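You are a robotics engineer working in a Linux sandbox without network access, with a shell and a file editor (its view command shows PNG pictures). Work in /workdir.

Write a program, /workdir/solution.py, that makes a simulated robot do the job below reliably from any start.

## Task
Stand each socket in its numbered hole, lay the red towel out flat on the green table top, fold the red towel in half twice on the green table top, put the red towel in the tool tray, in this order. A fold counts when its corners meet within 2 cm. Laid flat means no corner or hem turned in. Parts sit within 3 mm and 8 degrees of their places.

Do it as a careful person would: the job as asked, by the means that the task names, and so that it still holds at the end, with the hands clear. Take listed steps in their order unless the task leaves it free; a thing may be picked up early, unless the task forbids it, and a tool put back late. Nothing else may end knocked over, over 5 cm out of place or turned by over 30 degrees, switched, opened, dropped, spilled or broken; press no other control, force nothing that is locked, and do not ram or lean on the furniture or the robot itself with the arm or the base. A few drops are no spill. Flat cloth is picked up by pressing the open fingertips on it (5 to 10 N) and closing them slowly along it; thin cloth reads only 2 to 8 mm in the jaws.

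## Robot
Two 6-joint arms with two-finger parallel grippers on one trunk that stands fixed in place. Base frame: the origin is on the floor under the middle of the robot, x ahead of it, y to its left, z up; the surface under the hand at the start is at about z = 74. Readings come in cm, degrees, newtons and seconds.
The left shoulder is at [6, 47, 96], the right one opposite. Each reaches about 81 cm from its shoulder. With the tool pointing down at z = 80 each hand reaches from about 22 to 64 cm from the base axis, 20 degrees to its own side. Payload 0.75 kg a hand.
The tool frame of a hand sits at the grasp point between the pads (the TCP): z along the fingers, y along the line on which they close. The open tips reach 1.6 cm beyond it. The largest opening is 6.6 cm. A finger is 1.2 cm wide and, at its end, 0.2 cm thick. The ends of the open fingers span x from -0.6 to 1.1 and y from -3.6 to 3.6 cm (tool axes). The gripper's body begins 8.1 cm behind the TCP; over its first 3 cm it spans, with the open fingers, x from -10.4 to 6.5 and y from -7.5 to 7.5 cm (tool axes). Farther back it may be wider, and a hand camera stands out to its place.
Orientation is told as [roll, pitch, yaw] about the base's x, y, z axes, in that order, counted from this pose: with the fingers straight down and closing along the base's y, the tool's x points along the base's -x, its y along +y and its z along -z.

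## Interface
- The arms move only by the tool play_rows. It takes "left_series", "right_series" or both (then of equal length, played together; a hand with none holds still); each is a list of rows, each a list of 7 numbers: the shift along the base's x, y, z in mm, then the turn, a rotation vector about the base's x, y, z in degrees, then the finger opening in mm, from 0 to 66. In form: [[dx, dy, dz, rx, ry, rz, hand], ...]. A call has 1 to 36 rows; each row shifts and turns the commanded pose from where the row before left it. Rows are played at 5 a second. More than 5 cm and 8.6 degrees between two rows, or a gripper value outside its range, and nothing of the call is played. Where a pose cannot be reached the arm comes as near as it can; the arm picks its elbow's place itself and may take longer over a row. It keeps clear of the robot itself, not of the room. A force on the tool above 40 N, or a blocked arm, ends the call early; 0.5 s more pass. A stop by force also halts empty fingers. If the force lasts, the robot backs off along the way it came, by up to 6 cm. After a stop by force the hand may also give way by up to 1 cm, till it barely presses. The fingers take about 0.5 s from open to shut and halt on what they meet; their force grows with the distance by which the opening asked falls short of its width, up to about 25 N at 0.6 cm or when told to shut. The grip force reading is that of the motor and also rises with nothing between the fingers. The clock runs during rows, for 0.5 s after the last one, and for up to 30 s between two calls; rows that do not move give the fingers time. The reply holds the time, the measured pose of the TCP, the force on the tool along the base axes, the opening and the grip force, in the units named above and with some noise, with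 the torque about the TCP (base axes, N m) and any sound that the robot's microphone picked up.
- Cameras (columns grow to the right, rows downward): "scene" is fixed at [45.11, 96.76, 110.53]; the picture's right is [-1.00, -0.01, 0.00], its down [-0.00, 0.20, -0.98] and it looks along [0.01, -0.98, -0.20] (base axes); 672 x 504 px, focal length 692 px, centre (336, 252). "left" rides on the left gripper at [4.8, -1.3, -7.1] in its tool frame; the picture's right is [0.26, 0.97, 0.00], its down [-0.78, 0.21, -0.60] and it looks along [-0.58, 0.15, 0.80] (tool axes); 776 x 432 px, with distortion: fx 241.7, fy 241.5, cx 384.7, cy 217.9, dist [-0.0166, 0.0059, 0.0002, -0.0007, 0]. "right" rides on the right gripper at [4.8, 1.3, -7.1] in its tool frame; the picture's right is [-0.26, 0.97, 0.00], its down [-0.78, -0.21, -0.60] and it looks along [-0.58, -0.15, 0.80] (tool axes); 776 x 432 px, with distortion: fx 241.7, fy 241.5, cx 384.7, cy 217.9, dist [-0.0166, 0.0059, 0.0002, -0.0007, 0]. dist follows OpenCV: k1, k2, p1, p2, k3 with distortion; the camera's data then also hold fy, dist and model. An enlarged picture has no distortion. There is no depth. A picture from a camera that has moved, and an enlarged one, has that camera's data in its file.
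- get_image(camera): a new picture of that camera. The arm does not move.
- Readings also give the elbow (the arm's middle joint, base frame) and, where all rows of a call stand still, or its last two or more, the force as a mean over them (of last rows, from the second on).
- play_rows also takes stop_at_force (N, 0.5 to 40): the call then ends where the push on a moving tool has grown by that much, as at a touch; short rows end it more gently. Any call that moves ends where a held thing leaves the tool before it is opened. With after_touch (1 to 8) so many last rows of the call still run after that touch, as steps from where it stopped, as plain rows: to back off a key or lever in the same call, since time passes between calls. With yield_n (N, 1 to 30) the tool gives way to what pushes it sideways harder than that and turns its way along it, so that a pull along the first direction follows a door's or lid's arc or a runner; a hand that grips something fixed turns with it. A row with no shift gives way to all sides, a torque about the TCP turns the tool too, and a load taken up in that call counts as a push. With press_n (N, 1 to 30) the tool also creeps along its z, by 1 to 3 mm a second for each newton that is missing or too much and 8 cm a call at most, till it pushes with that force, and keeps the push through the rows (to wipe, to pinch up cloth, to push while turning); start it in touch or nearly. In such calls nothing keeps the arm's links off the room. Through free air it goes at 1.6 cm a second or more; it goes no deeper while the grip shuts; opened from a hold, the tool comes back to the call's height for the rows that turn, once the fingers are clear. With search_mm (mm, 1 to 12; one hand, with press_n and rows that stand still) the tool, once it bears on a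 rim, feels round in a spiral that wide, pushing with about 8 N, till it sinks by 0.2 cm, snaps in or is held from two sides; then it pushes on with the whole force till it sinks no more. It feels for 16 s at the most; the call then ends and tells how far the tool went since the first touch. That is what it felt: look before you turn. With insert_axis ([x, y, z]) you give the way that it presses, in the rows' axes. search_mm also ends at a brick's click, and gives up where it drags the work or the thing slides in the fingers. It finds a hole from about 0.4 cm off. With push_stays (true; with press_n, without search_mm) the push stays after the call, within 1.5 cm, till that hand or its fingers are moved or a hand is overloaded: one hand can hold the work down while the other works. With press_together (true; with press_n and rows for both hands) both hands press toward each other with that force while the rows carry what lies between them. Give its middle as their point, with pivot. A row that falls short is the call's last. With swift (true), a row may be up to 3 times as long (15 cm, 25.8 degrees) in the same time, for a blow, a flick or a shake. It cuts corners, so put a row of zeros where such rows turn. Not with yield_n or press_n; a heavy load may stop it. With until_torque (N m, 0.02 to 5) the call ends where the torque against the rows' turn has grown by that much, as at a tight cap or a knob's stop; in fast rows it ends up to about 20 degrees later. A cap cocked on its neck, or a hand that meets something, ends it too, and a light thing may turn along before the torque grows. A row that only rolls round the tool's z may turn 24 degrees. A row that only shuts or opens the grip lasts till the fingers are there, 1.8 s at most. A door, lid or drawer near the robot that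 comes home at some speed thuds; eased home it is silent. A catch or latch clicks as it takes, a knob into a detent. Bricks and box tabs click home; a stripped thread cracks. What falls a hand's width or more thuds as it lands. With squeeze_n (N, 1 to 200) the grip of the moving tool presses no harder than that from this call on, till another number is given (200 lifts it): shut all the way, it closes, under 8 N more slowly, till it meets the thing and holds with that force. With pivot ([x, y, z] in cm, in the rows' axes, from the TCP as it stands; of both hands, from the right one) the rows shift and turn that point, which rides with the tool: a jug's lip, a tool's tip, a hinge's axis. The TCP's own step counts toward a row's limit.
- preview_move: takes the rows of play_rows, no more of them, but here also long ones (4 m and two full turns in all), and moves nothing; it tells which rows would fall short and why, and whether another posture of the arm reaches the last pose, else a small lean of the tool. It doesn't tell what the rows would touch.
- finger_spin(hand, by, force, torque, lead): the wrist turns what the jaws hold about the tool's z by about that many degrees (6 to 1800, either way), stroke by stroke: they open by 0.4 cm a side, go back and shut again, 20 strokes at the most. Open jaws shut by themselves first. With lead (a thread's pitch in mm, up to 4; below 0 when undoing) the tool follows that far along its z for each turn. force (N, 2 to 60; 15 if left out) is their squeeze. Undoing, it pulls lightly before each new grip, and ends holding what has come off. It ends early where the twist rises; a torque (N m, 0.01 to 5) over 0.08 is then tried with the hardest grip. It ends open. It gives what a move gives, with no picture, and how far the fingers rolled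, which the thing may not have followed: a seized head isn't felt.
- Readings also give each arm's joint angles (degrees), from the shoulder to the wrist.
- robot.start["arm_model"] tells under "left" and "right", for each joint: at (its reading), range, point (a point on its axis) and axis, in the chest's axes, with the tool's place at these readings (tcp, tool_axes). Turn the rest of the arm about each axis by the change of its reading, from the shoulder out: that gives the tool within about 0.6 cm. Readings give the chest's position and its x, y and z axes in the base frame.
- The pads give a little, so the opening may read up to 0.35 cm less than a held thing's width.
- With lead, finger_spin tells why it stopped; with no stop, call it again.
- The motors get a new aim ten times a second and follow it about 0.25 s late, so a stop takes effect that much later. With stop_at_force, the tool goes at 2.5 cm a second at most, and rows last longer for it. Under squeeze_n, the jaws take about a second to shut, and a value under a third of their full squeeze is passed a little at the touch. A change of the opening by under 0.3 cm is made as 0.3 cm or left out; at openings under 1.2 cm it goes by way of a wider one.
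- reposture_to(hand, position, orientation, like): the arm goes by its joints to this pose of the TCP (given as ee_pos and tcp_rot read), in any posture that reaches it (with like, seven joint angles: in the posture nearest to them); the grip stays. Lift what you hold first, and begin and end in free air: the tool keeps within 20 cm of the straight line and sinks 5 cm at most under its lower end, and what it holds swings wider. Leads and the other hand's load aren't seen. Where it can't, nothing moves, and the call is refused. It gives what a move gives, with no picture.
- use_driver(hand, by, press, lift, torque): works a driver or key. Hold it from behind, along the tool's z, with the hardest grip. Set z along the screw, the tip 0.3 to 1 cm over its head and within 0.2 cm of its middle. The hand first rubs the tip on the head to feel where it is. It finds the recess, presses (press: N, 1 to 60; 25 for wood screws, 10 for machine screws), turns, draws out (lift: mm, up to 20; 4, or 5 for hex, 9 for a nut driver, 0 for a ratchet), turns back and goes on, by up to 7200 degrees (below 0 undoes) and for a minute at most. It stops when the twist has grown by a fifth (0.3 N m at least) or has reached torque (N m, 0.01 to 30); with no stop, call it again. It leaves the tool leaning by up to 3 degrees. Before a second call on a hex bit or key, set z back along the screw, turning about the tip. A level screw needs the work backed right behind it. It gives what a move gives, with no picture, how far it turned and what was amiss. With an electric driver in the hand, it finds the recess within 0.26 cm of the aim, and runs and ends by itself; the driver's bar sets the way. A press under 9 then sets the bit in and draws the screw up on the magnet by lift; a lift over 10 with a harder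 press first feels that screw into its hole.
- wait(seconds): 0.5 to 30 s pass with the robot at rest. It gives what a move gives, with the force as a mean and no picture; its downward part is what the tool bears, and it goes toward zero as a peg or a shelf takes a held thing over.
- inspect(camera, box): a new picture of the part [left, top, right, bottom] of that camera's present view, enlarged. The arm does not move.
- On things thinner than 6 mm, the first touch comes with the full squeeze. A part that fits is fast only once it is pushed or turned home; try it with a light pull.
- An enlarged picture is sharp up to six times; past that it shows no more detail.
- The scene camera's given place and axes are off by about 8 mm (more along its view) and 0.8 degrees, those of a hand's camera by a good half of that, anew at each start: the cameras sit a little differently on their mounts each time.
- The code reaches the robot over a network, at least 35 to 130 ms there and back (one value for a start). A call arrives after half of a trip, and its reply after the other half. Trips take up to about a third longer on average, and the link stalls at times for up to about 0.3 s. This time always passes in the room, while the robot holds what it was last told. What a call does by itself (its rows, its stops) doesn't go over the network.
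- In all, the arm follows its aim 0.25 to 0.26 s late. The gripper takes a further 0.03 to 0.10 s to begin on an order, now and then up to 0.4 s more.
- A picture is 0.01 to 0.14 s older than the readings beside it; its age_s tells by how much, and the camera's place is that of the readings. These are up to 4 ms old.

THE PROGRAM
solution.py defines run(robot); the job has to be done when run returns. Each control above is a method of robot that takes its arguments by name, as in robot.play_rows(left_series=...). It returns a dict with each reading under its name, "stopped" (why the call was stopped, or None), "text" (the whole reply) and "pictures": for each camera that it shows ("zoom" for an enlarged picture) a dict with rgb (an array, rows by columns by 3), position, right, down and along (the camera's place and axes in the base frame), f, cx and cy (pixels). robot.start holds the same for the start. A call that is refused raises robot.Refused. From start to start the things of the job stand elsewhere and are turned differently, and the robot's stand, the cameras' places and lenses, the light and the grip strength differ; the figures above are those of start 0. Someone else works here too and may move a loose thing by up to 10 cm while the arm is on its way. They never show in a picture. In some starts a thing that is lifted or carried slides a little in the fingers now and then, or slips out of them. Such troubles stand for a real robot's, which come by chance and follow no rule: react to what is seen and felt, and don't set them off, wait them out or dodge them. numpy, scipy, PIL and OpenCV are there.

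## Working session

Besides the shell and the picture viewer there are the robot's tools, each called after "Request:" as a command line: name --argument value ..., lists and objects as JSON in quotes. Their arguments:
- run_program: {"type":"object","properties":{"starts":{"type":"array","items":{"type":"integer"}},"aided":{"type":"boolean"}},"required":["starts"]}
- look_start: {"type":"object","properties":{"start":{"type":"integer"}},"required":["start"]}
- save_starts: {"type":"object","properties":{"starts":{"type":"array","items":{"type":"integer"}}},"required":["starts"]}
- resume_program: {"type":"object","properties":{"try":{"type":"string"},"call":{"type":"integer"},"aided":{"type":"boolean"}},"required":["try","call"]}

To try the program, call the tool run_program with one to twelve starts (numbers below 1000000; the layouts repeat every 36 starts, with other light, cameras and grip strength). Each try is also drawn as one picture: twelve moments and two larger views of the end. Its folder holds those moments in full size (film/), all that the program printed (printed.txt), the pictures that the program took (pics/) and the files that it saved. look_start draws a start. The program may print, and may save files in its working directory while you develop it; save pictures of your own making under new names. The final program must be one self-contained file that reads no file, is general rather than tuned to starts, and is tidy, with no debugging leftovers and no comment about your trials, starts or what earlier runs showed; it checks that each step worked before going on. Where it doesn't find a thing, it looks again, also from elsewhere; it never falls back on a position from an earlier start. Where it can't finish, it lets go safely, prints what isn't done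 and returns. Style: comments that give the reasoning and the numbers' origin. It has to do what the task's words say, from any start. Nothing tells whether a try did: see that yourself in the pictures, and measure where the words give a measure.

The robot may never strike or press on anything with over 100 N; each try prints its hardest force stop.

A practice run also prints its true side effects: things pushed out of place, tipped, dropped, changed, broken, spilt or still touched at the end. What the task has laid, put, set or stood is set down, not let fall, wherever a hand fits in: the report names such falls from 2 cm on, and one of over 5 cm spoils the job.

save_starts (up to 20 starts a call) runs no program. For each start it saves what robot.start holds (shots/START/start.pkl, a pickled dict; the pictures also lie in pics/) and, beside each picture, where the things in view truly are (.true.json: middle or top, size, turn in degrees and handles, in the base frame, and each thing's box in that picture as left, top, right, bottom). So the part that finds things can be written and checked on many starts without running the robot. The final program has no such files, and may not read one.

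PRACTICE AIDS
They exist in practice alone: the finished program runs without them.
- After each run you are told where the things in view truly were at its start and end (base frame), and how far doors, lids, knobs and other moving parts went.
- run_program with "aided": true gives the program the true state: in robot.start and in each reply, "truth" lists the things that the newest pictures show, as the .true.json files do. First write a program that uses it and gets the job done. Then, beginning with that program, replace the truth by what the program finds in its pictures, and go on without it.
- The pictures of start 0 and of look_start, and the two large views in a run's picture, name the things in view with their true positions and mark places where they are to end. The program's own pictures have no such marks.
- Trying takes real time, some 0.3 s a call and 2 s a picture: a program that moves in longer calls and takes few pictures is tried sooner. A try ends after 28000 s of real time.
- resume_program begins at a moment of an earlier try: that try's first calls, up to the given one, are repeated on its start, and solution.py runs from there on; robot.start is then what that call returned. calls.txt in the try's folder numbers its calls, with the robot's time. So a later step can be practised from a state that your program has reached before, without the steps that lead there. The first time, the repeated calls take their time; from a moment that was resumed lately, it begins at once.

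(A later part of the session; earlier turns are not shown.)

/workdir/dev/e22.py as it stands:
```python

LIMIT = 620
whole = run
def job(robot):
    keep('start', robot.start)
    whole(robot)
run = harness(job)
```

```bash
cd /workdir/dev && ls -la && wc -l p1_core.py p2_vision.py p3_sockets.py p4_towel.py p5_main.py hooks.py e22.py && cat build.sh
```

```text
total 723420
drwxr-xr-x 2 agent agent      4096 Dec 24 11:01 .
drwxr-xr-x 8 agent agent      4096 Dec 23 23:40 ..
-rw-r--r-- 1 agent agent      4905 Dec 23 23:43 ba.py
-rw-r--r-- 1 agent agent      3413 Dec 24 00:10 ba2.py
-rw-r--r-- 1 agent agent     95905 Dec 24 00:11 ba_10.pkl
-rw-r--r-- 1 agent agent     95829 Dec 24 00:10 ba_23.pkl
-rwxr-xr-x 1 agent agent       570 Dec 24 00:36 build.sh
-rw-r--r-- 1 agent agent      2076 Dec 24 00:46 devlib.py
-rw-r--r-- 1 agent agent  41975886 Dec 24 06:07 ds.pkl
-rw-r--r-- 1 agent agent       558 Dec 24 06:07 dslib.py
-rw-r--r-- 1 agent agent      1500 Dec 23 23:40 e1.py
-rw-r--r-- 1 agent agent      4804 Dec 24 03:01 e10.py
-rw-r--r-- 1 agent agent      3209 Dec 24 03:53 e11.py
-rw-r--r-- 1 agent agent      3967 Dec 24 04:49 e12.py
-rw-r--r-- 1 agent agent      3915 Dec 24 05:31 e13.py
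-rw-r--r-- 1 agent agent       903 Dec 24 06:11 e14.py
-rw-r--r-- 1 agent agent      1397 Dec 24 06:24 e15.py
-rw-r--r-- 1 agent agent       437 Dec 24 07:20 e16.py
-rw-r--r-- 1 agent agent      3075 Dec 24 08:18 e17.py
-rw-r--r-- 1 agent agent      2053 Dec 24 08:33 e18.py
-rw-r--r-- 1 agent agent      1802 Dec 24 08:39 e19.py
-rw-r--r-- 1 agent agent      2040 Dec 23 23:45 e2.py
-rw-r--r-- 1 agent agent      2843 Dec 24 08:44 e20.py
-rw-r--r-- 1 agent agent       919 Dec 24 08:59 e21.py
-rw-r--r-- 1 agent agent       108 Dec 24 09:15 e22.py
-rw-r--r-- 1 agent agent      2558 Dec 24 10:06 e23.py
-rw-r--r-- 1 agent agent      3394 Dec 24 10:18 e24.py
-rw-r--r-- 1 agent agent      3700 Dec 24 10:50 e25.py
-rw-r--r-- 1 agent agent      1556 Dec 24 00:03 e3.py
-rw-r--r-- 1 agent agent      5075 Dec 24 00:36 e4.py
-rw-r--r-- 1 agent agent       287 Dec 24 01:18 e5.py
-rw-r--r-- 1 agent agent      1146 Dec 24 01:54 e6.py
-rw-r--r-- 1 agent agent      5666 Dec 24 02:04 e7.py
-rw-r--r-- 1 agent agent      9717 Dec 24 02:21 e8.py
-rw-r--r-- 1 agent agent      2673 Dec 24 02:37 e9.py
-rw-r--r-- 1 agent agent       374 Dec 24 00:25 err_10.pkl
-rw-r--r-- 1 agent agent       374 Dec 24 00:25 err_23.pkl
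-rw-r--r-- 1 agent agent      1924 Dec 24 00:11 fit.py
-rw-r--r-- 1 agent agent      2449 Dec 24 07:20 hooks.py
-rw-r--r-- 1 agent agent      2053 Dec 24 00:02 kin.py
-rw-r--r-- 1 agent agent      1698 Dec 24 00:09 lag.py
-rw-r--r-- 1 agent agent      2257 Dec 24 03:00 mkres.py
-rw-r--r-- 1 agent agent      1270 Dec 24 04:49 mock.py
-rw-r--r-- 1 agent agent       914 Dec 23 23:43 mont.py
-rw-r--r-- 1 agent agent     15507 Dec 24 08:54 old_p2_v1.py
-rw-r--r-- 1 agent agent     23051 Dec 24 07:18 old_p3_v1.py
-rw-r--r-- 1 agent agent     24167 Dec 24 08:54 old_p3_v2.py
-rw-r--r-- 1 agent agent     13641 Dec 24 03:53 old_p4_v1.py
-rw-r--r-- 1 agent agent     21972 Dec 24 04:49 old_p4_v2.py
-rw-r--r-- 1 agent agent     23210 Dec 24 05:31 old_p4_v3.py
-rw-r--r-- 1 agent agent     24673 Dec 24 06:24 old_p4_v4.py
-rw-r--r-- 1 agent agent     36242 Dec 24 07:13 old_p4_v5.py
-rw-r--r-- 1 agent agent     41937 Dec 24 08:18 old_p4_v6.py
-rw-r--r-- 1 agent agent 697554684 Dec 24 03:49 outl.pkl
-rw-r--r-- 1 agent agent     26447 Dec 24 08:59 p1_core.py
-rw-r--r-- 1 agent agent     18358 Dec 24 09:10 p2_vision.py
-rw-r--r-- 1 agent agent     33223 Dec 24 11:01 p3_sockets.py
-rw-r--r-- 1 agent agent     32561 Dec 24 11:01 p3_sockets_028.py
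-rw-r--r-- 1 agent agent     47303 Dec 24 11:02 p4_towel.py
-rw-r--r-- 1 agent agent     45091 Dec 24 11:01 p4_towel_028.py
-rw-r--r-- 1 agent agent      1909 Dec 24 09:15 p5_main.py
-rwxr-xr-x 1 agent agent       200 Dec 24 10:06 rb.sh
-rw-r--r-- 1 agent agent    121934 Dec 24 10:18 res.py
-rw-r--r-- 1 agent agent      1536 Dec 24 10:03 t_bite.py
-rw-r--r-- 1 agent agent      2371 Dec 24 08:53 t_blk.py
-rw-r--r-- 1 agent agent      1463 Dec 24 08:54 t_blk2.py
-rw-r--r-- 1 agent agent      1442 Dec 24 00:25 t_cal.py
-rw-r--r-- 1 agent agent       529 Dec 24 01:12 t_cal2.py
-rw-r--r-- 1 agent agent      1077 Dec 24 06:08 t_cls.py
-rw-r--r-- 1 agent agent      1239 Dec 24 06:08 t_cls2.py
-rw-r--r-- 1 agent agent      1397 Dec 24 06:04 t_cmp.py
-rw-r--r-- 1 agent agent      1152 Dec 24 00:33 t_col.py
-rw-r--r-- 1 agent agent      1146 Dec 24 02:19 t_cov.py
-rw-r--r-- 1 agent agent       684 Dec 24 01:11 t_creep.py
-rw-r--r-- 1 agent agent       627 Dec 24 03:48 t_data.py
-rw-r--r-- 1 agent agent      1443 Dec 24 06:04 t_ds.py
-rw-r--r-- 1 agent agent       489 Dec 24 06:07 t_ds2.py
-rw-r--r-- 1 agent agent      1200 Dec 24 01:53 t_err.py
-rw-r--r-- 1 agent agent      1447 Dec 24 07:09 t_f1.py
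-rw-r--r-- 1 agent agent       686 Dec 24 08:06 t_f2.py
-rw-r--r-- 1 agent agent      1033 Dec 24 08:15 t_f3.py
-rw-r--r-- 1 agent agent       983 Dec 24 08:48 t_f4.py
-rw-r--r-- 1 agent agent       935 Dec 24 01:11 t_fk.py
-rw-r--r-- 1 agent agent      1188 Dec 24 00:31 t_geo.py
-rw-r--r-- 1 agent agent       876 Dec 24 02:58 t_grip.py
-rw-r--r-- 1 agent agent       858 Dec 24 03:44 t_grip2.py
-rw-r--r-- 1 agent agent       472 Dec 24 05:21 t_hang.py
-rw-r--r-- 1 agent agent      2418 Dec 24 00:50 t_ins.py
-rw-r--r-- 1 agent agent       799 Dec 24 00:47 t_lag.py
-rw-r--r-- 1 agent agent      1454 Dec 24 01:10 t_lag2.py
-rw-r--r-- 1 agent agent       997 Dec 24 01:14 t_lag3.py
-rw-r--r-- 1 agent agent      1518 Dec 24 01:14 t_lag4.py
-rw-r--r-- 1 agent agent      1368 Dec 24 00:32 t_lay.py
-rw-r--r-- 1 agent agent      1155 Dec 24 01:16 t_lay2.py
-rw-r--r-- 1 agent agent       747 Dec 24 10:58 t_lb.py
-rw-r--r-- 1 agent agent      2289 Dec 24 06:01 t_lev.py
-rw-r--r-- 1 agent agent       842 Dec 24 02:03 t_mask.py
-rw-r--r-- 1 agent agent       979 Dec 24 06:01 t_miss.py
-rw-r--r-- 1 agent agent       997 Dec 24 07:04 t_o2.py
-rw-r--r-- 1 agent agent      1797 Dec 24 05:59 t_out.py
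-rw-r--r-- 1 agent agent      1754 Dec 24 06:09 t_pair.py
-rw-r--r-- 1 agent agent      1967 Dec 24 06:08 t_pair2.py
-rw-r--r-- 1 agent agent       819 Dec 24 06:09 t_pair3.py
-rw-r--r-- 1 agent agent       833 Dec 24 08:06 t_pic.py
-rw-r--r-- 1 agent agent       489 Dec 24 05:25 t_pin.py
-rw-r--r-- 1 agent agent       961 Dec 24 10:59 t_pk.py
-rw-r--r-- 1 agent agent      1487 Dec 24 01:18 t_plan.py
-rw-r--r-- 1 agent agent      1588 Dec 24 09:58 t_seq.py
-rw-r--r-- 1 agent agent       209 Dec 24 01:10 t_show.py
-rw-r--r-- 1 agent agent       470 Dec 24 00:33 t_sock.py
-rw-r--r-- 1 agent agent       706 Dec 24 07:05 t_stage.py
-rw-r--r-- 1 agent agent      1008 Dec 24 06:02 t_str.py
-rw-r--r-- 1 agent agent      1619 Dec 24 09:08 t_top.py
-rw-r--r-- 1 agent agent       589 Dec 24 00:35 t_v1.py
-rw-r--r-- 1 agent agent       268 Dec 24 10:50 var.py
-rw-r--r-- 1 agent agent      2761 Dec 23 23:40 x0.py
-rw-r--r-- 1 agent agent       343 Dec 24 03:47 x1.py
-rw-r--r-- 1 agent agent      2015 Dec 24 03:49 x2.py
-rw-r--r-- 1 agent agent      1428 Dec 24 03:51 x3.py
-rw-r--r-- 1 agent agent       599 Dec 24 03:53 x4.py
-rw-r--r-- 1 agent agent       931 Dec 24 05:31 x5.py
-rw-r--r-- 1 agent agent      1155 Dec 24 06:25 x6.py
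-rw-r--r-- 1 agent agent      1510 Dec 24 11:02 x7.py
-rw-r--r-- 1 agent agent       714 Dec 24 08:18 x8.py
-rw-r--r-- 1 agent agent       899 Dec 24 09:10 x9.py
   558 p1_core.py
   348 p2_vision.py
   598 p3_sockets.py
   817 p4_towel.py
    50 p5_main.py
    53 hooks.py
     7 e22.py
  2431 total
#!/bin/bash
# usage: build.sh parts...   (concatenates into ../solution.py, dropping lines marked "# dev")
cd /workdir/dev
keep=0; for f in "$@"; do [ "$f" = hooks.py ] && keep=1; done
python3 - $keep "$@" <<'P'
import sys,re
keep=sys.argv[1]=='1'; out=[]
for f in sys.argv[2:]:
    for l in open(f):
        if re.search(r'# dev\s*$',l) and (not keep or l.startswith('from ')): continue
        out.append(l)
s=''.join(out); s=re.sub(r'\n{4,}','\n\n\n',s)
open('/workdir/solution.py','w').write(s); compile(s,'solution.py','exec'); print(len(s.splitlines()),'lines')
P
```

```bash
cd /workdir/dev && cat p1_core.py
```

```text
"""Sockets into their block; then the towel: laid flat, folded twice and put in the tray.

Lengths are in cm in the base frame and angles in radians, unless a name says otherwise.
"""
import itertools

import cv2
import numpy as np
from scipy import ndimage, optimize
from scipy.spatial.transform import Rotation

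TABLE = 74.0                  # height of the table top (robot description)
UP = np.array([0.0, 0.0, 1.0])
DEG = np.pi / 180
FULL_OPEN = 6.6               # largest opening of the jaws
TIP = 1.6                     # the fingertips reach this far beyond the TCP


class Trouble(Exception):
    """A step cannot be done; the message says which."""


# ---------------------------------------------------------------------------- geometry

def turn(vector):
    """Rotation matrix of a rotation vector."""
    return cv2.Rodrigues(np.asarray(vector, float))[0]


def turn_of(matrix):
    """Rotation vector of a rotation matrix."""
    return Rotation.from_matrix(matrix).as_rotvec()


def about_y(angle):
    c, s = np.cos(angle), np.sin(angle)
    return np.array([[c, 0, s], [0, 1, 0], [-s, 0, c]])


def about_z(angle):
    c, s = np.cos(angle), np.sin(angle)
    return np.array([[c, -s, 0], [s, c, 0], [0, 0, 1]])


def hand_axes(heading, tilt=0.0):
    """Tool axes with level jaws, the fingers leaning from straight down by tilt toward heading."""
    return about_z(heading) @ about_y(np.pi - tilt)


def wrap(angle):
    return (angle + np.pi) % (2 * np.pi) - np.pi


def norm(vector):
    return np.linalg.norm(vector, axis=-1)


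def unit(vector):
    return vector / np.maximum(norm(vector), 1e-9)[..., None]


def direction(angle):
    return np.array([np.cos(angle), np.sin(angle)])


def bearing(vector):
    return np.arctan2(vector[1], vector[0])


def left_of(vector):
    return np.array([-vector[1], vector[0]])


def at_height(points, z):
    """Points of the plan view (x, y), given the height z."""
    points = np.asarray(points, float)[..., :2]
    return np.concatenate([points, np.full(points.shape[:-1] + (1,), z)], -1)


def between(a, b, share):
    """The pose that lies this share of the way from pose a to pose b; a pose is (place, axes)."""
    return a[0] + share * (b[0] - a[0]), turn(share * turn_of(b[1] @ a[1].T)) @ a[1]


# ---------------------------------------------------------------------------- arms

# Link lengths and the crank in the upper arm, from the joint points of arm_model.
UPPER_ARM, FOREARM, HAND, CRANK = 30.585, 30.0, 19.97, 11.23 * DEG
MOVING_JOINTS = [0, 1, 3, 4, 5, 6]      # the third of the seven joints that are read is a dummy
# Half the dead band of each joint: a joint that turns back stands still until its aim has moved
# by twice this. Measured by stepping the tool to and fro and comparing aim and reading.
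DEAD_BAND = np.array([0.12, 0.5, 0.45, 0.05, 0.12, 0.05]) * DEG
# To lift the arm, the shoulder needs this much more for each cm that the hand is out.
LIFT_BAND = np.array([0, 0.03, 0, 0, 0, 0]) * DEG
# Corners of the hand in the tool's axes, from the robot description: the bases of the fingers,
# the bracket on its back, the camera, and the wrist.
HAND_CORNERS = np.array([[x, side * y, z] for side in (-1, 1) for x, y, z in (
    (-1.5, 7.0, -8.1), (1.5, 7.0, -8.1), (-1.5, 7.0, -11.1), (1.5, 7.0, -11.1), (-10.4, 2.5, -8.1),
    (-10.4, 2.5, -13.0), (6.5, 3.5, -7.0), (6.5, 3.5, -11.1), (4.0, 4.0, -22.0), (-4.0, 4.0, -22.0))])
# The same parts as balls of 4 cm radius, for keeping the two hands apart.
HAND_BALLS = np.array([[0, 0, -1], [0, 3.5, -9.5], [0, -3.5, -9.5], [-7, 0, -10.5], [3, 0, -9], [0, 0, -15], [0, 0, -20]])


def hand_points(pose, opening):
    """Points that mark out the hand, on lines from its two fingertips (which come first) to its corners."""
    tips = np.array([[0, side * opening / 2, TIP] for side in (-1, 1)] * 10)
    return pose[0] + np.linspace(tips, HAND_CORNERS, 6).reshape(-1, 3) @ pose[1].T


class Arm:
    """Kinematics of one arm. Its joint readings are off by constant angles, and its camera sits
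    a little off its given place; calibrate() finds both, and all poses here are true ones."""

    def __init__(self, name, start):
        model = start["arm_model"][name]
        self.name = name
        self.side = 1 if name == "left" else -1
        self.shoulder = np.array(model["point"][1]) + start["chest position"]
        self.range = np.array(model["range"])[MOVING_JOINTS] * DEG
        # The left arm counts its three rolling joints the other way round.
        self.signs = np.array([-self.side, 1, 1, -self.side, 1, -self.side])
        self.read = np.array(model["at"])[MOVING_JOINTS] * DEG * self.signs
        place, axes = self.forward(self.read)
        picture = start["pictures"][name]
        self.given_mount = (axes.T @ (picture["position"] - place), axes.T @ picture_axes(picture))
        self.balance = colour_balance(picture["rgb"])
        self.errors = np.zeros(12)      # joint offsets, then shift and turn of the camera
        self.lead = np.zeros(6)         # how far each joint's aim is ahead of the joint
        self.asked = FULL_OPEN
        self.opening = start[name + "_opening"]
        self.squeeze = 0.0
        self.force = np.zeros(3)  # dev

    def forward(self, q):
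        upper, fore = q[1] + CRANK, q[1] + q[2]
        out = UPPER_ARM * np.sin(upper) + FOREARM * np.sin(fore)
        up = UPPER_ARM * np.cos(upper) + FOREARM * np.cos(fore)
        axes = about_z(q[0]) @ about_y(fore) @ about_z(q[3]) @ about_y(q[4]) @ about_z(q[5])
        wrist = self.shoulder + [out * np.cos(q[0]), out * np.sin(q[0]), up]
        return wrist + HAND * axes[:, 2], axes

    def inverse(self, pose, near=None):
        """Joint angles with the elbow up; a pose out of reach gives a straight elbow."""
        place, axes = pose
        wrist = place - HAND * axes[:, 2] - self.shoulder
        span = norm(wrist)
        bend = np.arccos(np.clip((span ** 2 - UPPER_ARM ** 2 - FOREARM ** 2)
                                 / (2 * UPPER_ARM * FOREARM), -1, 1))
        upper = (np.arctan2(np.hypot(wrist[0], wrist[1]), wrist[2])
                 - np.arctan2(FOREARM * np.sin(bend), UPPER_ARM + FOREARM * np.cos(bend)))
        waist = bearing(wrist)
        m = (about_z(waist) @ about_y(upper + bend)).T @ axes
        q = np.array([waist, upper - CRANK, bend + CRANK, np.arctan2(m[1, 2], m[0, 2]),
                      np.arccos(np.clip(m[2, 2], -1, 1)), np.arctan2(m[2, 1], -m[2, 0])])
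        if near is None:
            return q
        # The wrist has a second, flipped posture; an arm under way stays in the nearer one.
        flipped = q * [1, 1, 1, 1, -1, 1] + [0, 0, 0, np.pi, 0, np.pi]
        return near + min(wrap(q - near), wrap(flipped - near), key=norm)

    def margin(self, pose):
        """The angle by which the joints stay inside their useful ranges at this pose. The elbow
        keeps 14 degrees off straight and the wrist 15, as small steps need large turns there."""
        q = self.inverse(pose) - self.errors[:6]
        low, high = self.range.T.copy()
        low[2], low[4] = CRANK + 14 * DEG, 15 * DEG
        low[3], high[3] = -100 * DEG, 100 * DEG
        return min((q - low).min(), (high - q).min()) - 2 * DEG

    def pose(self):
        return self.forward(self.read + self.errors[:6])

    def tip(self):
        place, axes = self.pose()
        return place + TIP * axes[:, 2]

    def camera(self, read, errors=None):
        errors = self.errors if errors is None else errors
        place, axes = self.forward(read + errors[:6])
        shift, mount = self.given_mount
        return place + axes @ (shift + errors[6:9]), axes @ turn(errors[9:]) @ mount

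    def radial(self, point):
        """The heading from the shoulder to a point."""
        return bearing(np.asarray(point)[:2] - self.shoulder[:2])

    def within_band(self, lead, joints):
        out = norm(self.forward(joints)[0][:2] - self.shoulder[:2])
        return np.clip(lead, -DEAD_BAND - LIFT_BAND * out, DEAD_BAND)

    def take(self, reply, aim=None):
        """Note a reply's readings. aim: the last row's joint angles and their lead."""
        name = self.name
        axes = Rotation.from_euler("xyz", reply[name + "_tcp_rot"], degrees=True).as_matrix()
        coarse = np.array(reply[name + "_joint angles"])[MOVING_JOINTS] * DEG * self.signs
        fine = self.inverse((np.array(reply[name + "_ee_pos"]), axes @ hand_axes(0)), coarse)
        # The pose is read more finely than the joints, but fixes them badly near a singularity.
        read = fine if np.abs(fine - coarse).max() < 0.4 * DEG else coarse
        joints, lead = aim or (self.read, self.lead)
        # A joint that has followed its aim is at the edge of its band, wherever it came to rest.
        followed = (read - self.read) * np.sign(lead) > 0.15 * DEG
        lead = np.where(followed & (np.abs(lead) >= DEAD_BAND), lead, joints + lead - read)
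        if "commanded pose is now the measured one" in (reply.get("stopped") or ""):
            lead = np.zeros(6)
        self.lead, self.read = self.within_band(lead, read), read
        self.opening, self.squeeze = reply[name + "_opening"], reply[name + "_gripper_force"]
        self.force = np.array(reply[name + "_wrist_force"])  # dev

    def rows(self, poses):
        """Rows that lead through these poses, each joint's aim led across its dead band."""
        path = [self.read]
        for pose in poses:
            path.append(self.inverse(pose, path[-1] + self.errors[:6]) - self.errors[:6])
        # A joint is worth leading across its band only where it has a tenth of a degree to go.
        moving = np.ptp(path, axis=0) > 0.1 * DEG
        lead, rows = self.lead, []
        before = self.forward(self.read + lead)
        for joints, goal in zip(path, path[1:]):
            lead = self.within_band(lead + 20 * moving * (goal - joints), goal)
            after = self.forward(goal + lead)
            rows.append((np.r_[10 * (after[0] - before[0]), turn_of(after[1] @ before[1].T) / DEG], (goal, lead)))
            before = after
        return rows

    def steered(self, point, target, axes):
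        """The pose near axes that takes a point of the hand (in the tool's axes) to target with
        the elbow still. In a short way down the elbow hardly turns, so its dead band would show in
        full as a side step; the wrist, with half the band and half the lever, stands in for it."""
        joints = self.read + self.errors[:6]

        def pose(steps):
            return self.forward(joints + np.insert(steps, 2, 0))

        def misfit(steps):
            place, turned = pose(steps)
            return np.r_[(place + turned @ point - target) / 0.01, turn_of(turned @ axes.T) / DEG]

        return pose(optimize.least_squares(misfit, np.zeros(5)).x)

    def dipped(self, pose, depth):
        """The pose that lies depth lower by a turn of the shoulder alone."""
        return self.forward(self.inverse(pose) + [0, depth / norm(pose[0][:2] - self.shoulder[:2]), 0, 0, 0, 0])

    def by_joints(self, goal):
        """Waypoints to a pose on which every joint turns evenly, so that the wrist is never straight."""
        start = self.pose()
        poses = map(self.forward, np.linspace(self.inverse(start), self.inverse(goal), 5)[1:])
        return [(at_height(place, max(place[2], min(start[0][2], goal[0][2]))), axes) for place, axes in poses]


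class Rig:
    """The robot: moves, grips and pictures, all in true poses."""

    def __init__(self, robot):
        self.robot = robot
        self.left, self.right = Arm("left", robot.start), Arm("right", robot.start)
        self.arms = (self.left, self.right)
        self.wall = -np.inf             # y of the wall at the table's right end, once it is seen
        self.front = None               # x of the table's near edge, likewise

    def wall_gap(self, pose):
        return (pose[0] + HAND_CORNERS @ pose[1].T)[:, 1].min() - self.wall

    def fits(self, arm, *poses):
        """How freely an arm takes these poses: its least margin, where a cm beyond the first to
        the wall counts like 5 degrees in a joint. Below zero it cannot take them."""
        return min(min(arm.margin(pose), (self.wall_gap(pose) - 1) * 5 * DEG) for pose in poses)

    @staticmethod
    def hand_gap(left, right):
        a, b = (place + HAND_BALLS @ axes.T for place, axes in (left, right))
        return norm(a[:, None] - b).min() - 8

    def way(self, start, goal, height):
        """Waypoints that rise to height, cross over, keeping off the wall, and come down."""
        ends = [(at_height(place, max(place[2], height)), axes) for place, axes in (start, goal)]
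        across = [between(*ends, share) for share in np.linspace(0, 1, 7)]
        across[1:-1] = [(place + [0, max(0, 1.5 - self.wall_gap((place, axes))), 0], axes) for place, axes in across[1:-1]]
        return across + [goal]

    def travel(self, arm, goal, height=84.0, **options):
        return self.go(arm, *self.way(arm.pose(), goal, height), **options)

    def play(self, rows, openings, **options):
        """Play rows ({arm: [(step, aim), ...]}) with an opening for each; True if none stopped."""
        count = len(next(iter(rows.values())))
        for first in range(0, count, 36):
            part = slice(first, first + 36)
            series = {arm.name + "_series": [[*map(float, step), 10 * float(opening)] for
                                             (step, _), opening in zip(rows[arm][part], openings[arm][part])]
                      for arm in rows}
            reply = self.robot.play_rows(**series, **options)
            for arm in self.arms:
                arm.take(reply, rows[arm][part][-1][1] if arm in rows else None)
            for arm in rows:
                arm.asked = openings[arm][part][-1]
            if reply["stopped"]:
                return False
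        return True

    def move(self, paths, speed=16.0, openings=None, rest=0, **options):
        """Move arms together along their waypoints ({arm: [pose, ...]}, equally many), at up to
        speed (cm/s), easing in and out; then stand for rest rows."""
        paths = {arm: [arm.pose()] + list(path) for arm, path in paths.items()}
        # Legs are timed by the slower hand; 30 degrees a second stays inside a row's limit.
        legs = np.max([[max(norm(b[0] - a[0]) / speed, norm(turn_of(b[1] @ a[1].T)) / (30 * DEG))
                        for a, b in zip(path, path[1:])] for path in paths.values()], axis=0)
        marks = np.r_[0, np.cumsum(legs + 1e-6)]
        count = int(np.ceil(marks[-1] * 5))
        pace = np.ones(1) if count <= 1 else np.r_[0.5, np.ones(count - 1), 0.35]
        where = np.interp(np.cumsum(pace) / pace.sum() * marks[-1], marks, np.arange(len(marks)))
        where = np.r_[where, np.full(rest, where[-1])]
        legs = np.minimum(where.astype(int), len(marks) - 2)
        rows = {arm: arm.rows([between(path[i], path[i + 1], w - i) for i, w in zip(legs, where)])
                for arm, path in paths.items()}
        rows = within_row_limits(rows)
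        count = len(next(iter(rows.values())))
        openings = {arm: [(openings or {}).get(arm, arm.asked)] * count for arm in paths}
        return self.play(rows, openings, **options)

    def go(self, arm, *path, opening=None, **options):
        return self.move({arm: path}, openings=None if opening is None else {arm: opening}, **options)

    def settle(self, goals, within=0.15, tries=3):
        """Correct what friction left of the last move, until each TCP is at its goal."""
        for _ in range(tries):
            off = {arm: [goal] for arm, goal in goals.items() if norm(arm.pose()[0] - goal[0]) > within}
            if not off:
                return True
            self.move(off, speed=5)
        return all(norm(arm.pose()[0] - goal[0]) <= 2 * within for arm, goal in goals.items())

    def jaws(self, openings, **options):
        """Stand still and take the jaws through these openings ({arm: [cm, ...]})."""
        rows = {arm: [(np.zeros(6), None)] * len(steps) for arm, steps in openings.items()}
        return self.play(rows, openings, **options)

    def unwind(self, arm, pose):
        """If an arm's wrist has flipped over, go to a pose in the usual posture."""
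        if abs(arm.read[3]) > 120 * DEG or arm.read[4] < 0:
            joints = arm.inverse(pose) - arm.errors[:6]
            place, axes = arm.forward(joints)
            reply = self.robot.reposture_to(
                hand=arm.name, position=place.tolist(), like=np.insert(joints * arm.signs / DEG, 2, 0).tolist(),
                orientation=Rotation.from_matrix(axes @ hand_axes(0).T).as_euler("xyz", degrees=True).tolist())
            for each in self.arms:
                each.take(reply)

    def look(self, arm):
        return View(self.robot.get_image(camera=arm.name)["pictures"][arm.name], arm)


def within_row_limits(rows):
    """Split the rows that would pass the limit of 5 cm and 8.6 degrees."""
    split = {arm: [] for arm in rows}
    for group in zip(*rows.values()):
        parts = 1 + int(max(max(norm(step[:3]) / 49, norm(step[3:]) / 8.5) for step, _ in group))
        for arm, (step, aim) in zip(rows, group):
            split[arm] += [(step / parts, aim)] * parts
    return split


# ---------------------------------------------------------------------------- pictures

def picture_axes(picture):
    u, _, vt = np.linalg.svd(np.array([picture["right"], picture["down"], picture["along"]]).T)
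    return u @ vt


def hsv(rgb):
    """Hue in degrees (-180 to 180, red at 0), saturation and brightness (0 to 1)."""
    smooth = cv2.GaussianBlur(rgb.astype(np.float32) / 255, (0, 0), 0.7)
    hue, saturation, value = cv2.split(cv2.cvtColor(smooth, cv2.COLOR_RGB2HSV))
    return np.where(hue > 180, hue - 360, hue), saturation, value


def colour_balance(rgb):
    """Gains that undo a camera's colour cast, by giving the table top one fixed green."""
    hue, saturation, value = hsv(rgb)
    table = (hue > 75) & (saturation > 0.2) & (value > 0.15)
    if table.mean() < 0.01:
        return np.ones(3)
    return np.array([0.70, 1.0, 0.76]) / np.median(rgb[table] / np.maximum(rgb[table][:, 1:2], 1), axis=0)


class Plan:
    """A grid over the table, onto which pictures are redrawn as if seen from straight above.
    Rows run along x and columns along y."""

    def __init__(self, low, high, cell):
        self.low, self.cell = np.array(low, float), cell
        self.points = np.stack(np.meshgrid(np.arange(low[0], high[0], cell),
                                           np.arange(low[1], high[1], cell), indexing="ij"), -1)

    @classmethod
    def around(cls, centre, radius, cell):
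        return cls(np.asarray(centre)[:2] - radius, np.asarray(centre)[:2] + radius, cell)

    def place(self, row_column):
        return self.low + self.cell * np.asarray(row_column, float)

    def sample(self, image, points):
        index = (np.asarray(points)[..., :2] - self.low) / self.cell
        return ndimage.map_coordinates(image.astype(np.float32), np.moveaxis(index, -1, 0), order=1)


class View:
    """A hand camera's picture. It keeps the joint readings, so its pose follows the calibration."""

    def __init__(self, picture, arm):
        self.arm, self.rgb, self.opening = arm, picture["rgb"], arm.opening
        self.focal = np.array([picture["f"], picture.get("fy", picture["f"])])
        self.centre = np.array([picture["cx"], picture["cy"]])
        self.dist = np.array(picture.get("dist", np.zeros(5)), float)
        self.read = arm.read

    def pose(self):
        return self.arm.camera(self.read)

    def pixels(self, points):
        """Where points appear; those behind the camera are put far outside the picture."""
        place, axes = self.pose()
        local = (points - place) @ axes
        depth = np.maximum(local[..., 2], 1e-3)
        x, y = local[..., 0] / depth, local[..., 1] / depth
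        r2 = np.minimum(x * x + y * y, 6)
        k1, k2, p1, p2, k3 = self.dist
        gain = 1 + r2 * (k1 + r2 * (k2 + r2 * k3))
        bent = np.stack([x * gain + 2 * p1 * x * y + p2 * (r2 + 2 * x * x),
                         y * gain + 2 * p2 * x * y + p1 * (r2 + 2 * y * y)], -1)
        return np.where(local[..., 2:] > 0.5, bent * self.focal + self.centre, -1e4)

    def sights(self, pixels):
        """Lines of sight through pixels, in the camera's axes, with depth 1."""
        matrix = np.array([[self.focal[0], 0, self.centre[0]], [0, self.focal[1], self.centre[1]], [0, 0, 1]])
        flat = cv2.undistortPoints(np.array(pixels, float).reshape(-1, 1, 2), matrix, self.dist)
        return at_height(flat.reshape(-1, 2), 1.0)

    def from_above(self, plan, z, image=None):
        """The picture (or an image of its size) redrawn on the level z."""
        pixels = self.pixels(at_height(plan.points, z)).astype(np.float32)
        return cv2.remap(self.rgb if image is None else image, pixels, None, cv2.INTER_LINEAR)

    def sees(self, plan, z, slant):
        """Which points of a plan lie no farther out than slant times the camera's height over z."""
        camera = self.pose()[0]
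        return norm(plan.points - camera[:2]) < slant * (camera[2] - z)

    def colours(self):
        return hsv(self.rgb * self.arm.balance)

    def green(self):
        hue, saturation, value = self.colours()
        return ((hue > 75) | (hue < -175)) & (saturation > 0.16) & (value > 0.07)

    def red(self):
        hue, saturation, value = self.colours()
        return (hue > -25) & (hue < 17) & (saturation > 0.35) & (value > 0.06)


def disc(radius):
    size = 2 * int(round(radius)) + 1
    return cv2.getStructuringElement(cv2.MORPH_ELLIPSE, (size, size))


# ---------------------------------------------------------------------------- calibration

def table_marks(view):
    """Stains of the table top in a view: their places, lines of sight and SIFT descriptors."""
    camera = view.pose()[0]
    # Beyond 2.4 times the camera's height (25 degrees above the table) the stains smear.
    reach = min(2.4 * (camera[2] - TABLE), 50)
    plan = Plan.around(camera, reach, 0.15)
    green = view.from_above(plan, TABLE, view.green().astype(np.uint8))
    green = cv2.morphologyEx(green, cv2.MORPH_CLOSE, disc(3)) & (norm(plan.points - camera[:2]) < reach)
    green = cv2.erode(green, disc(4))
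    weight = green.astype(np.float32)
    light = np.log(view.from_above(plan, TABLE)[..., 1].astype(np.float32) + 5)
    # Taking out the local mean takes out shadows and the exposure.
    light -= cv2.blur(light * weight, (35, 35)) / (cv2.blur(weight, (35, 35)) + 1e-3)
    image = np.clip(128 + 400 * light * weight, 0, 255).astype(np.uint8)
    keys, descriptors = cv2.SIFT_create(1200, contrastThreshold=0.02).detectAndCompute(image, green)
    if len(keys) < 12:
        return None
    places = plan.place([key.pt[::-1] for key in keys])
    return places, view.sights(view.pixels(at_height(places, TABLE))), descriptors


def shared_marks(a, b):
    """Lines of sight of up to 60 stains that two views both show."""
    pairs = np.array([(m.queryIdx, m.trainIdx) for m, n in cv2.BFMatcher().knnMatch(a[2], b[2], k=2)
                      if m.distance < 0.8 * n.distance]).reshape(-1, 2)
    # 6 degrees of error in both views part a stain's two places by less than 14 cm.
    pairs = pairs[norm(a[0][pairs[:, 0]] - b[0][pairs[:, 1]]) < 14]
    if len(pairs) < 12:
        return None
    _, good = cv2.findHomography(a[0][pairs[:, 0]], b[0][pairs[:, 1]], cv2.RANSAC, 0.25)
    if good is None or good.sum() < 12:
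        return None
    pairs = pairs[good.ravel() > 0]
    pairs = pairs[np.linspace(0, len(pairs) - 1, min(60, len(pairs))).astype(int)]
    return a[1][pairs[:, 0]], b[1][pairs[:, 1]]


class Calibration:
    """Finds both arms' errors: with the right ones, every stain of the table top lies at one and
    the same place in all pictures that show it."""

    # Expected sizes of the errors, from the robot description: joints, camera shift, camera turn.
    SPREAD = np.tile([3 * DEG] * 6 + [0.6] * 3 + [0.5 * DEG] * 3, 2)

    def __init__(self, rig):
        self.arms, self.views, self.marks, self.links = rig.arms, [], [], []
        self.doubt = np.diag(self.SPREAD ** 2)

    def add(self, view):
        marks = table_marks(view)
        if marks is None:
            return
        for other, known in enumerate(self.marks):
            shared = shared_marks(marks, known)
            if shared is not None:
                self.links.append((len(self.views), other, *shared))
        self.views.append(view)
        self.marks.append(marks)

    def misfit(self, errors):
        """In pixels, how far each stain seen in one view falls from where the other view has it."""
        own = dict(zip(self.arms, errors.reshape(2, 12)))
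        poses = [view.arm.camera(view.read, own[view.arm]) for view in self.views]
        misses = []
        for i, j, a, b in self.links:
            for (p, axes), (q, other_axes), here, there in ((poses[i], poses[j], a, b), (poses[j], poses[i], b, a)):
                rays = here @ axes.T
                local = (p + rays * (TABLE - p[2]) / rays[:, 2:] - q) @ other_axes
                misses.append(local[:, :2] / local[:, 2:] - there[:, :2])
        return np.concatenate(misses) * self.views[0].focal[0]

    def solve(self):
        """Gauss-Newton steps that trust large misses less and less; gives the median miss."""
        if not self.links:
            return np.inf
        errors = np.concatenate([arm.errors for arm in self.arms])
        for _ in range(10):
            miss = self.misfit(errors)
            scale = max(1.0, 2 * np.median(norm(miss)))
            weight = np.repeat(1 / (1 + (norm(miss) / scale) ** 2), 2)
            slopes = np.array([(self.misfit(errors + step) - miss).ravel() / 1e-3
                               for step in np.diag(1e-3 * self.SPREAD)])
            normal = (slopes * weight) @ slopes.T + np.eye(24)
            step = np.linalg.solve(normal, slopes @ (weight * miss.ravel()) + errors / self.SPREAD)
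            errors = errors - step * self.SPREAD
            if np.abs(step).max() < 0.01:
                break
        for arm, own in zip(self.arms, errors.reshape(2, 12)):
            arm.errors = own
        self.doubt = np.linalg.inv(normal) * np.outer(self.SPREAD, self.SPREAD)
        return np.median(norm(self.misfit(errors)))
```

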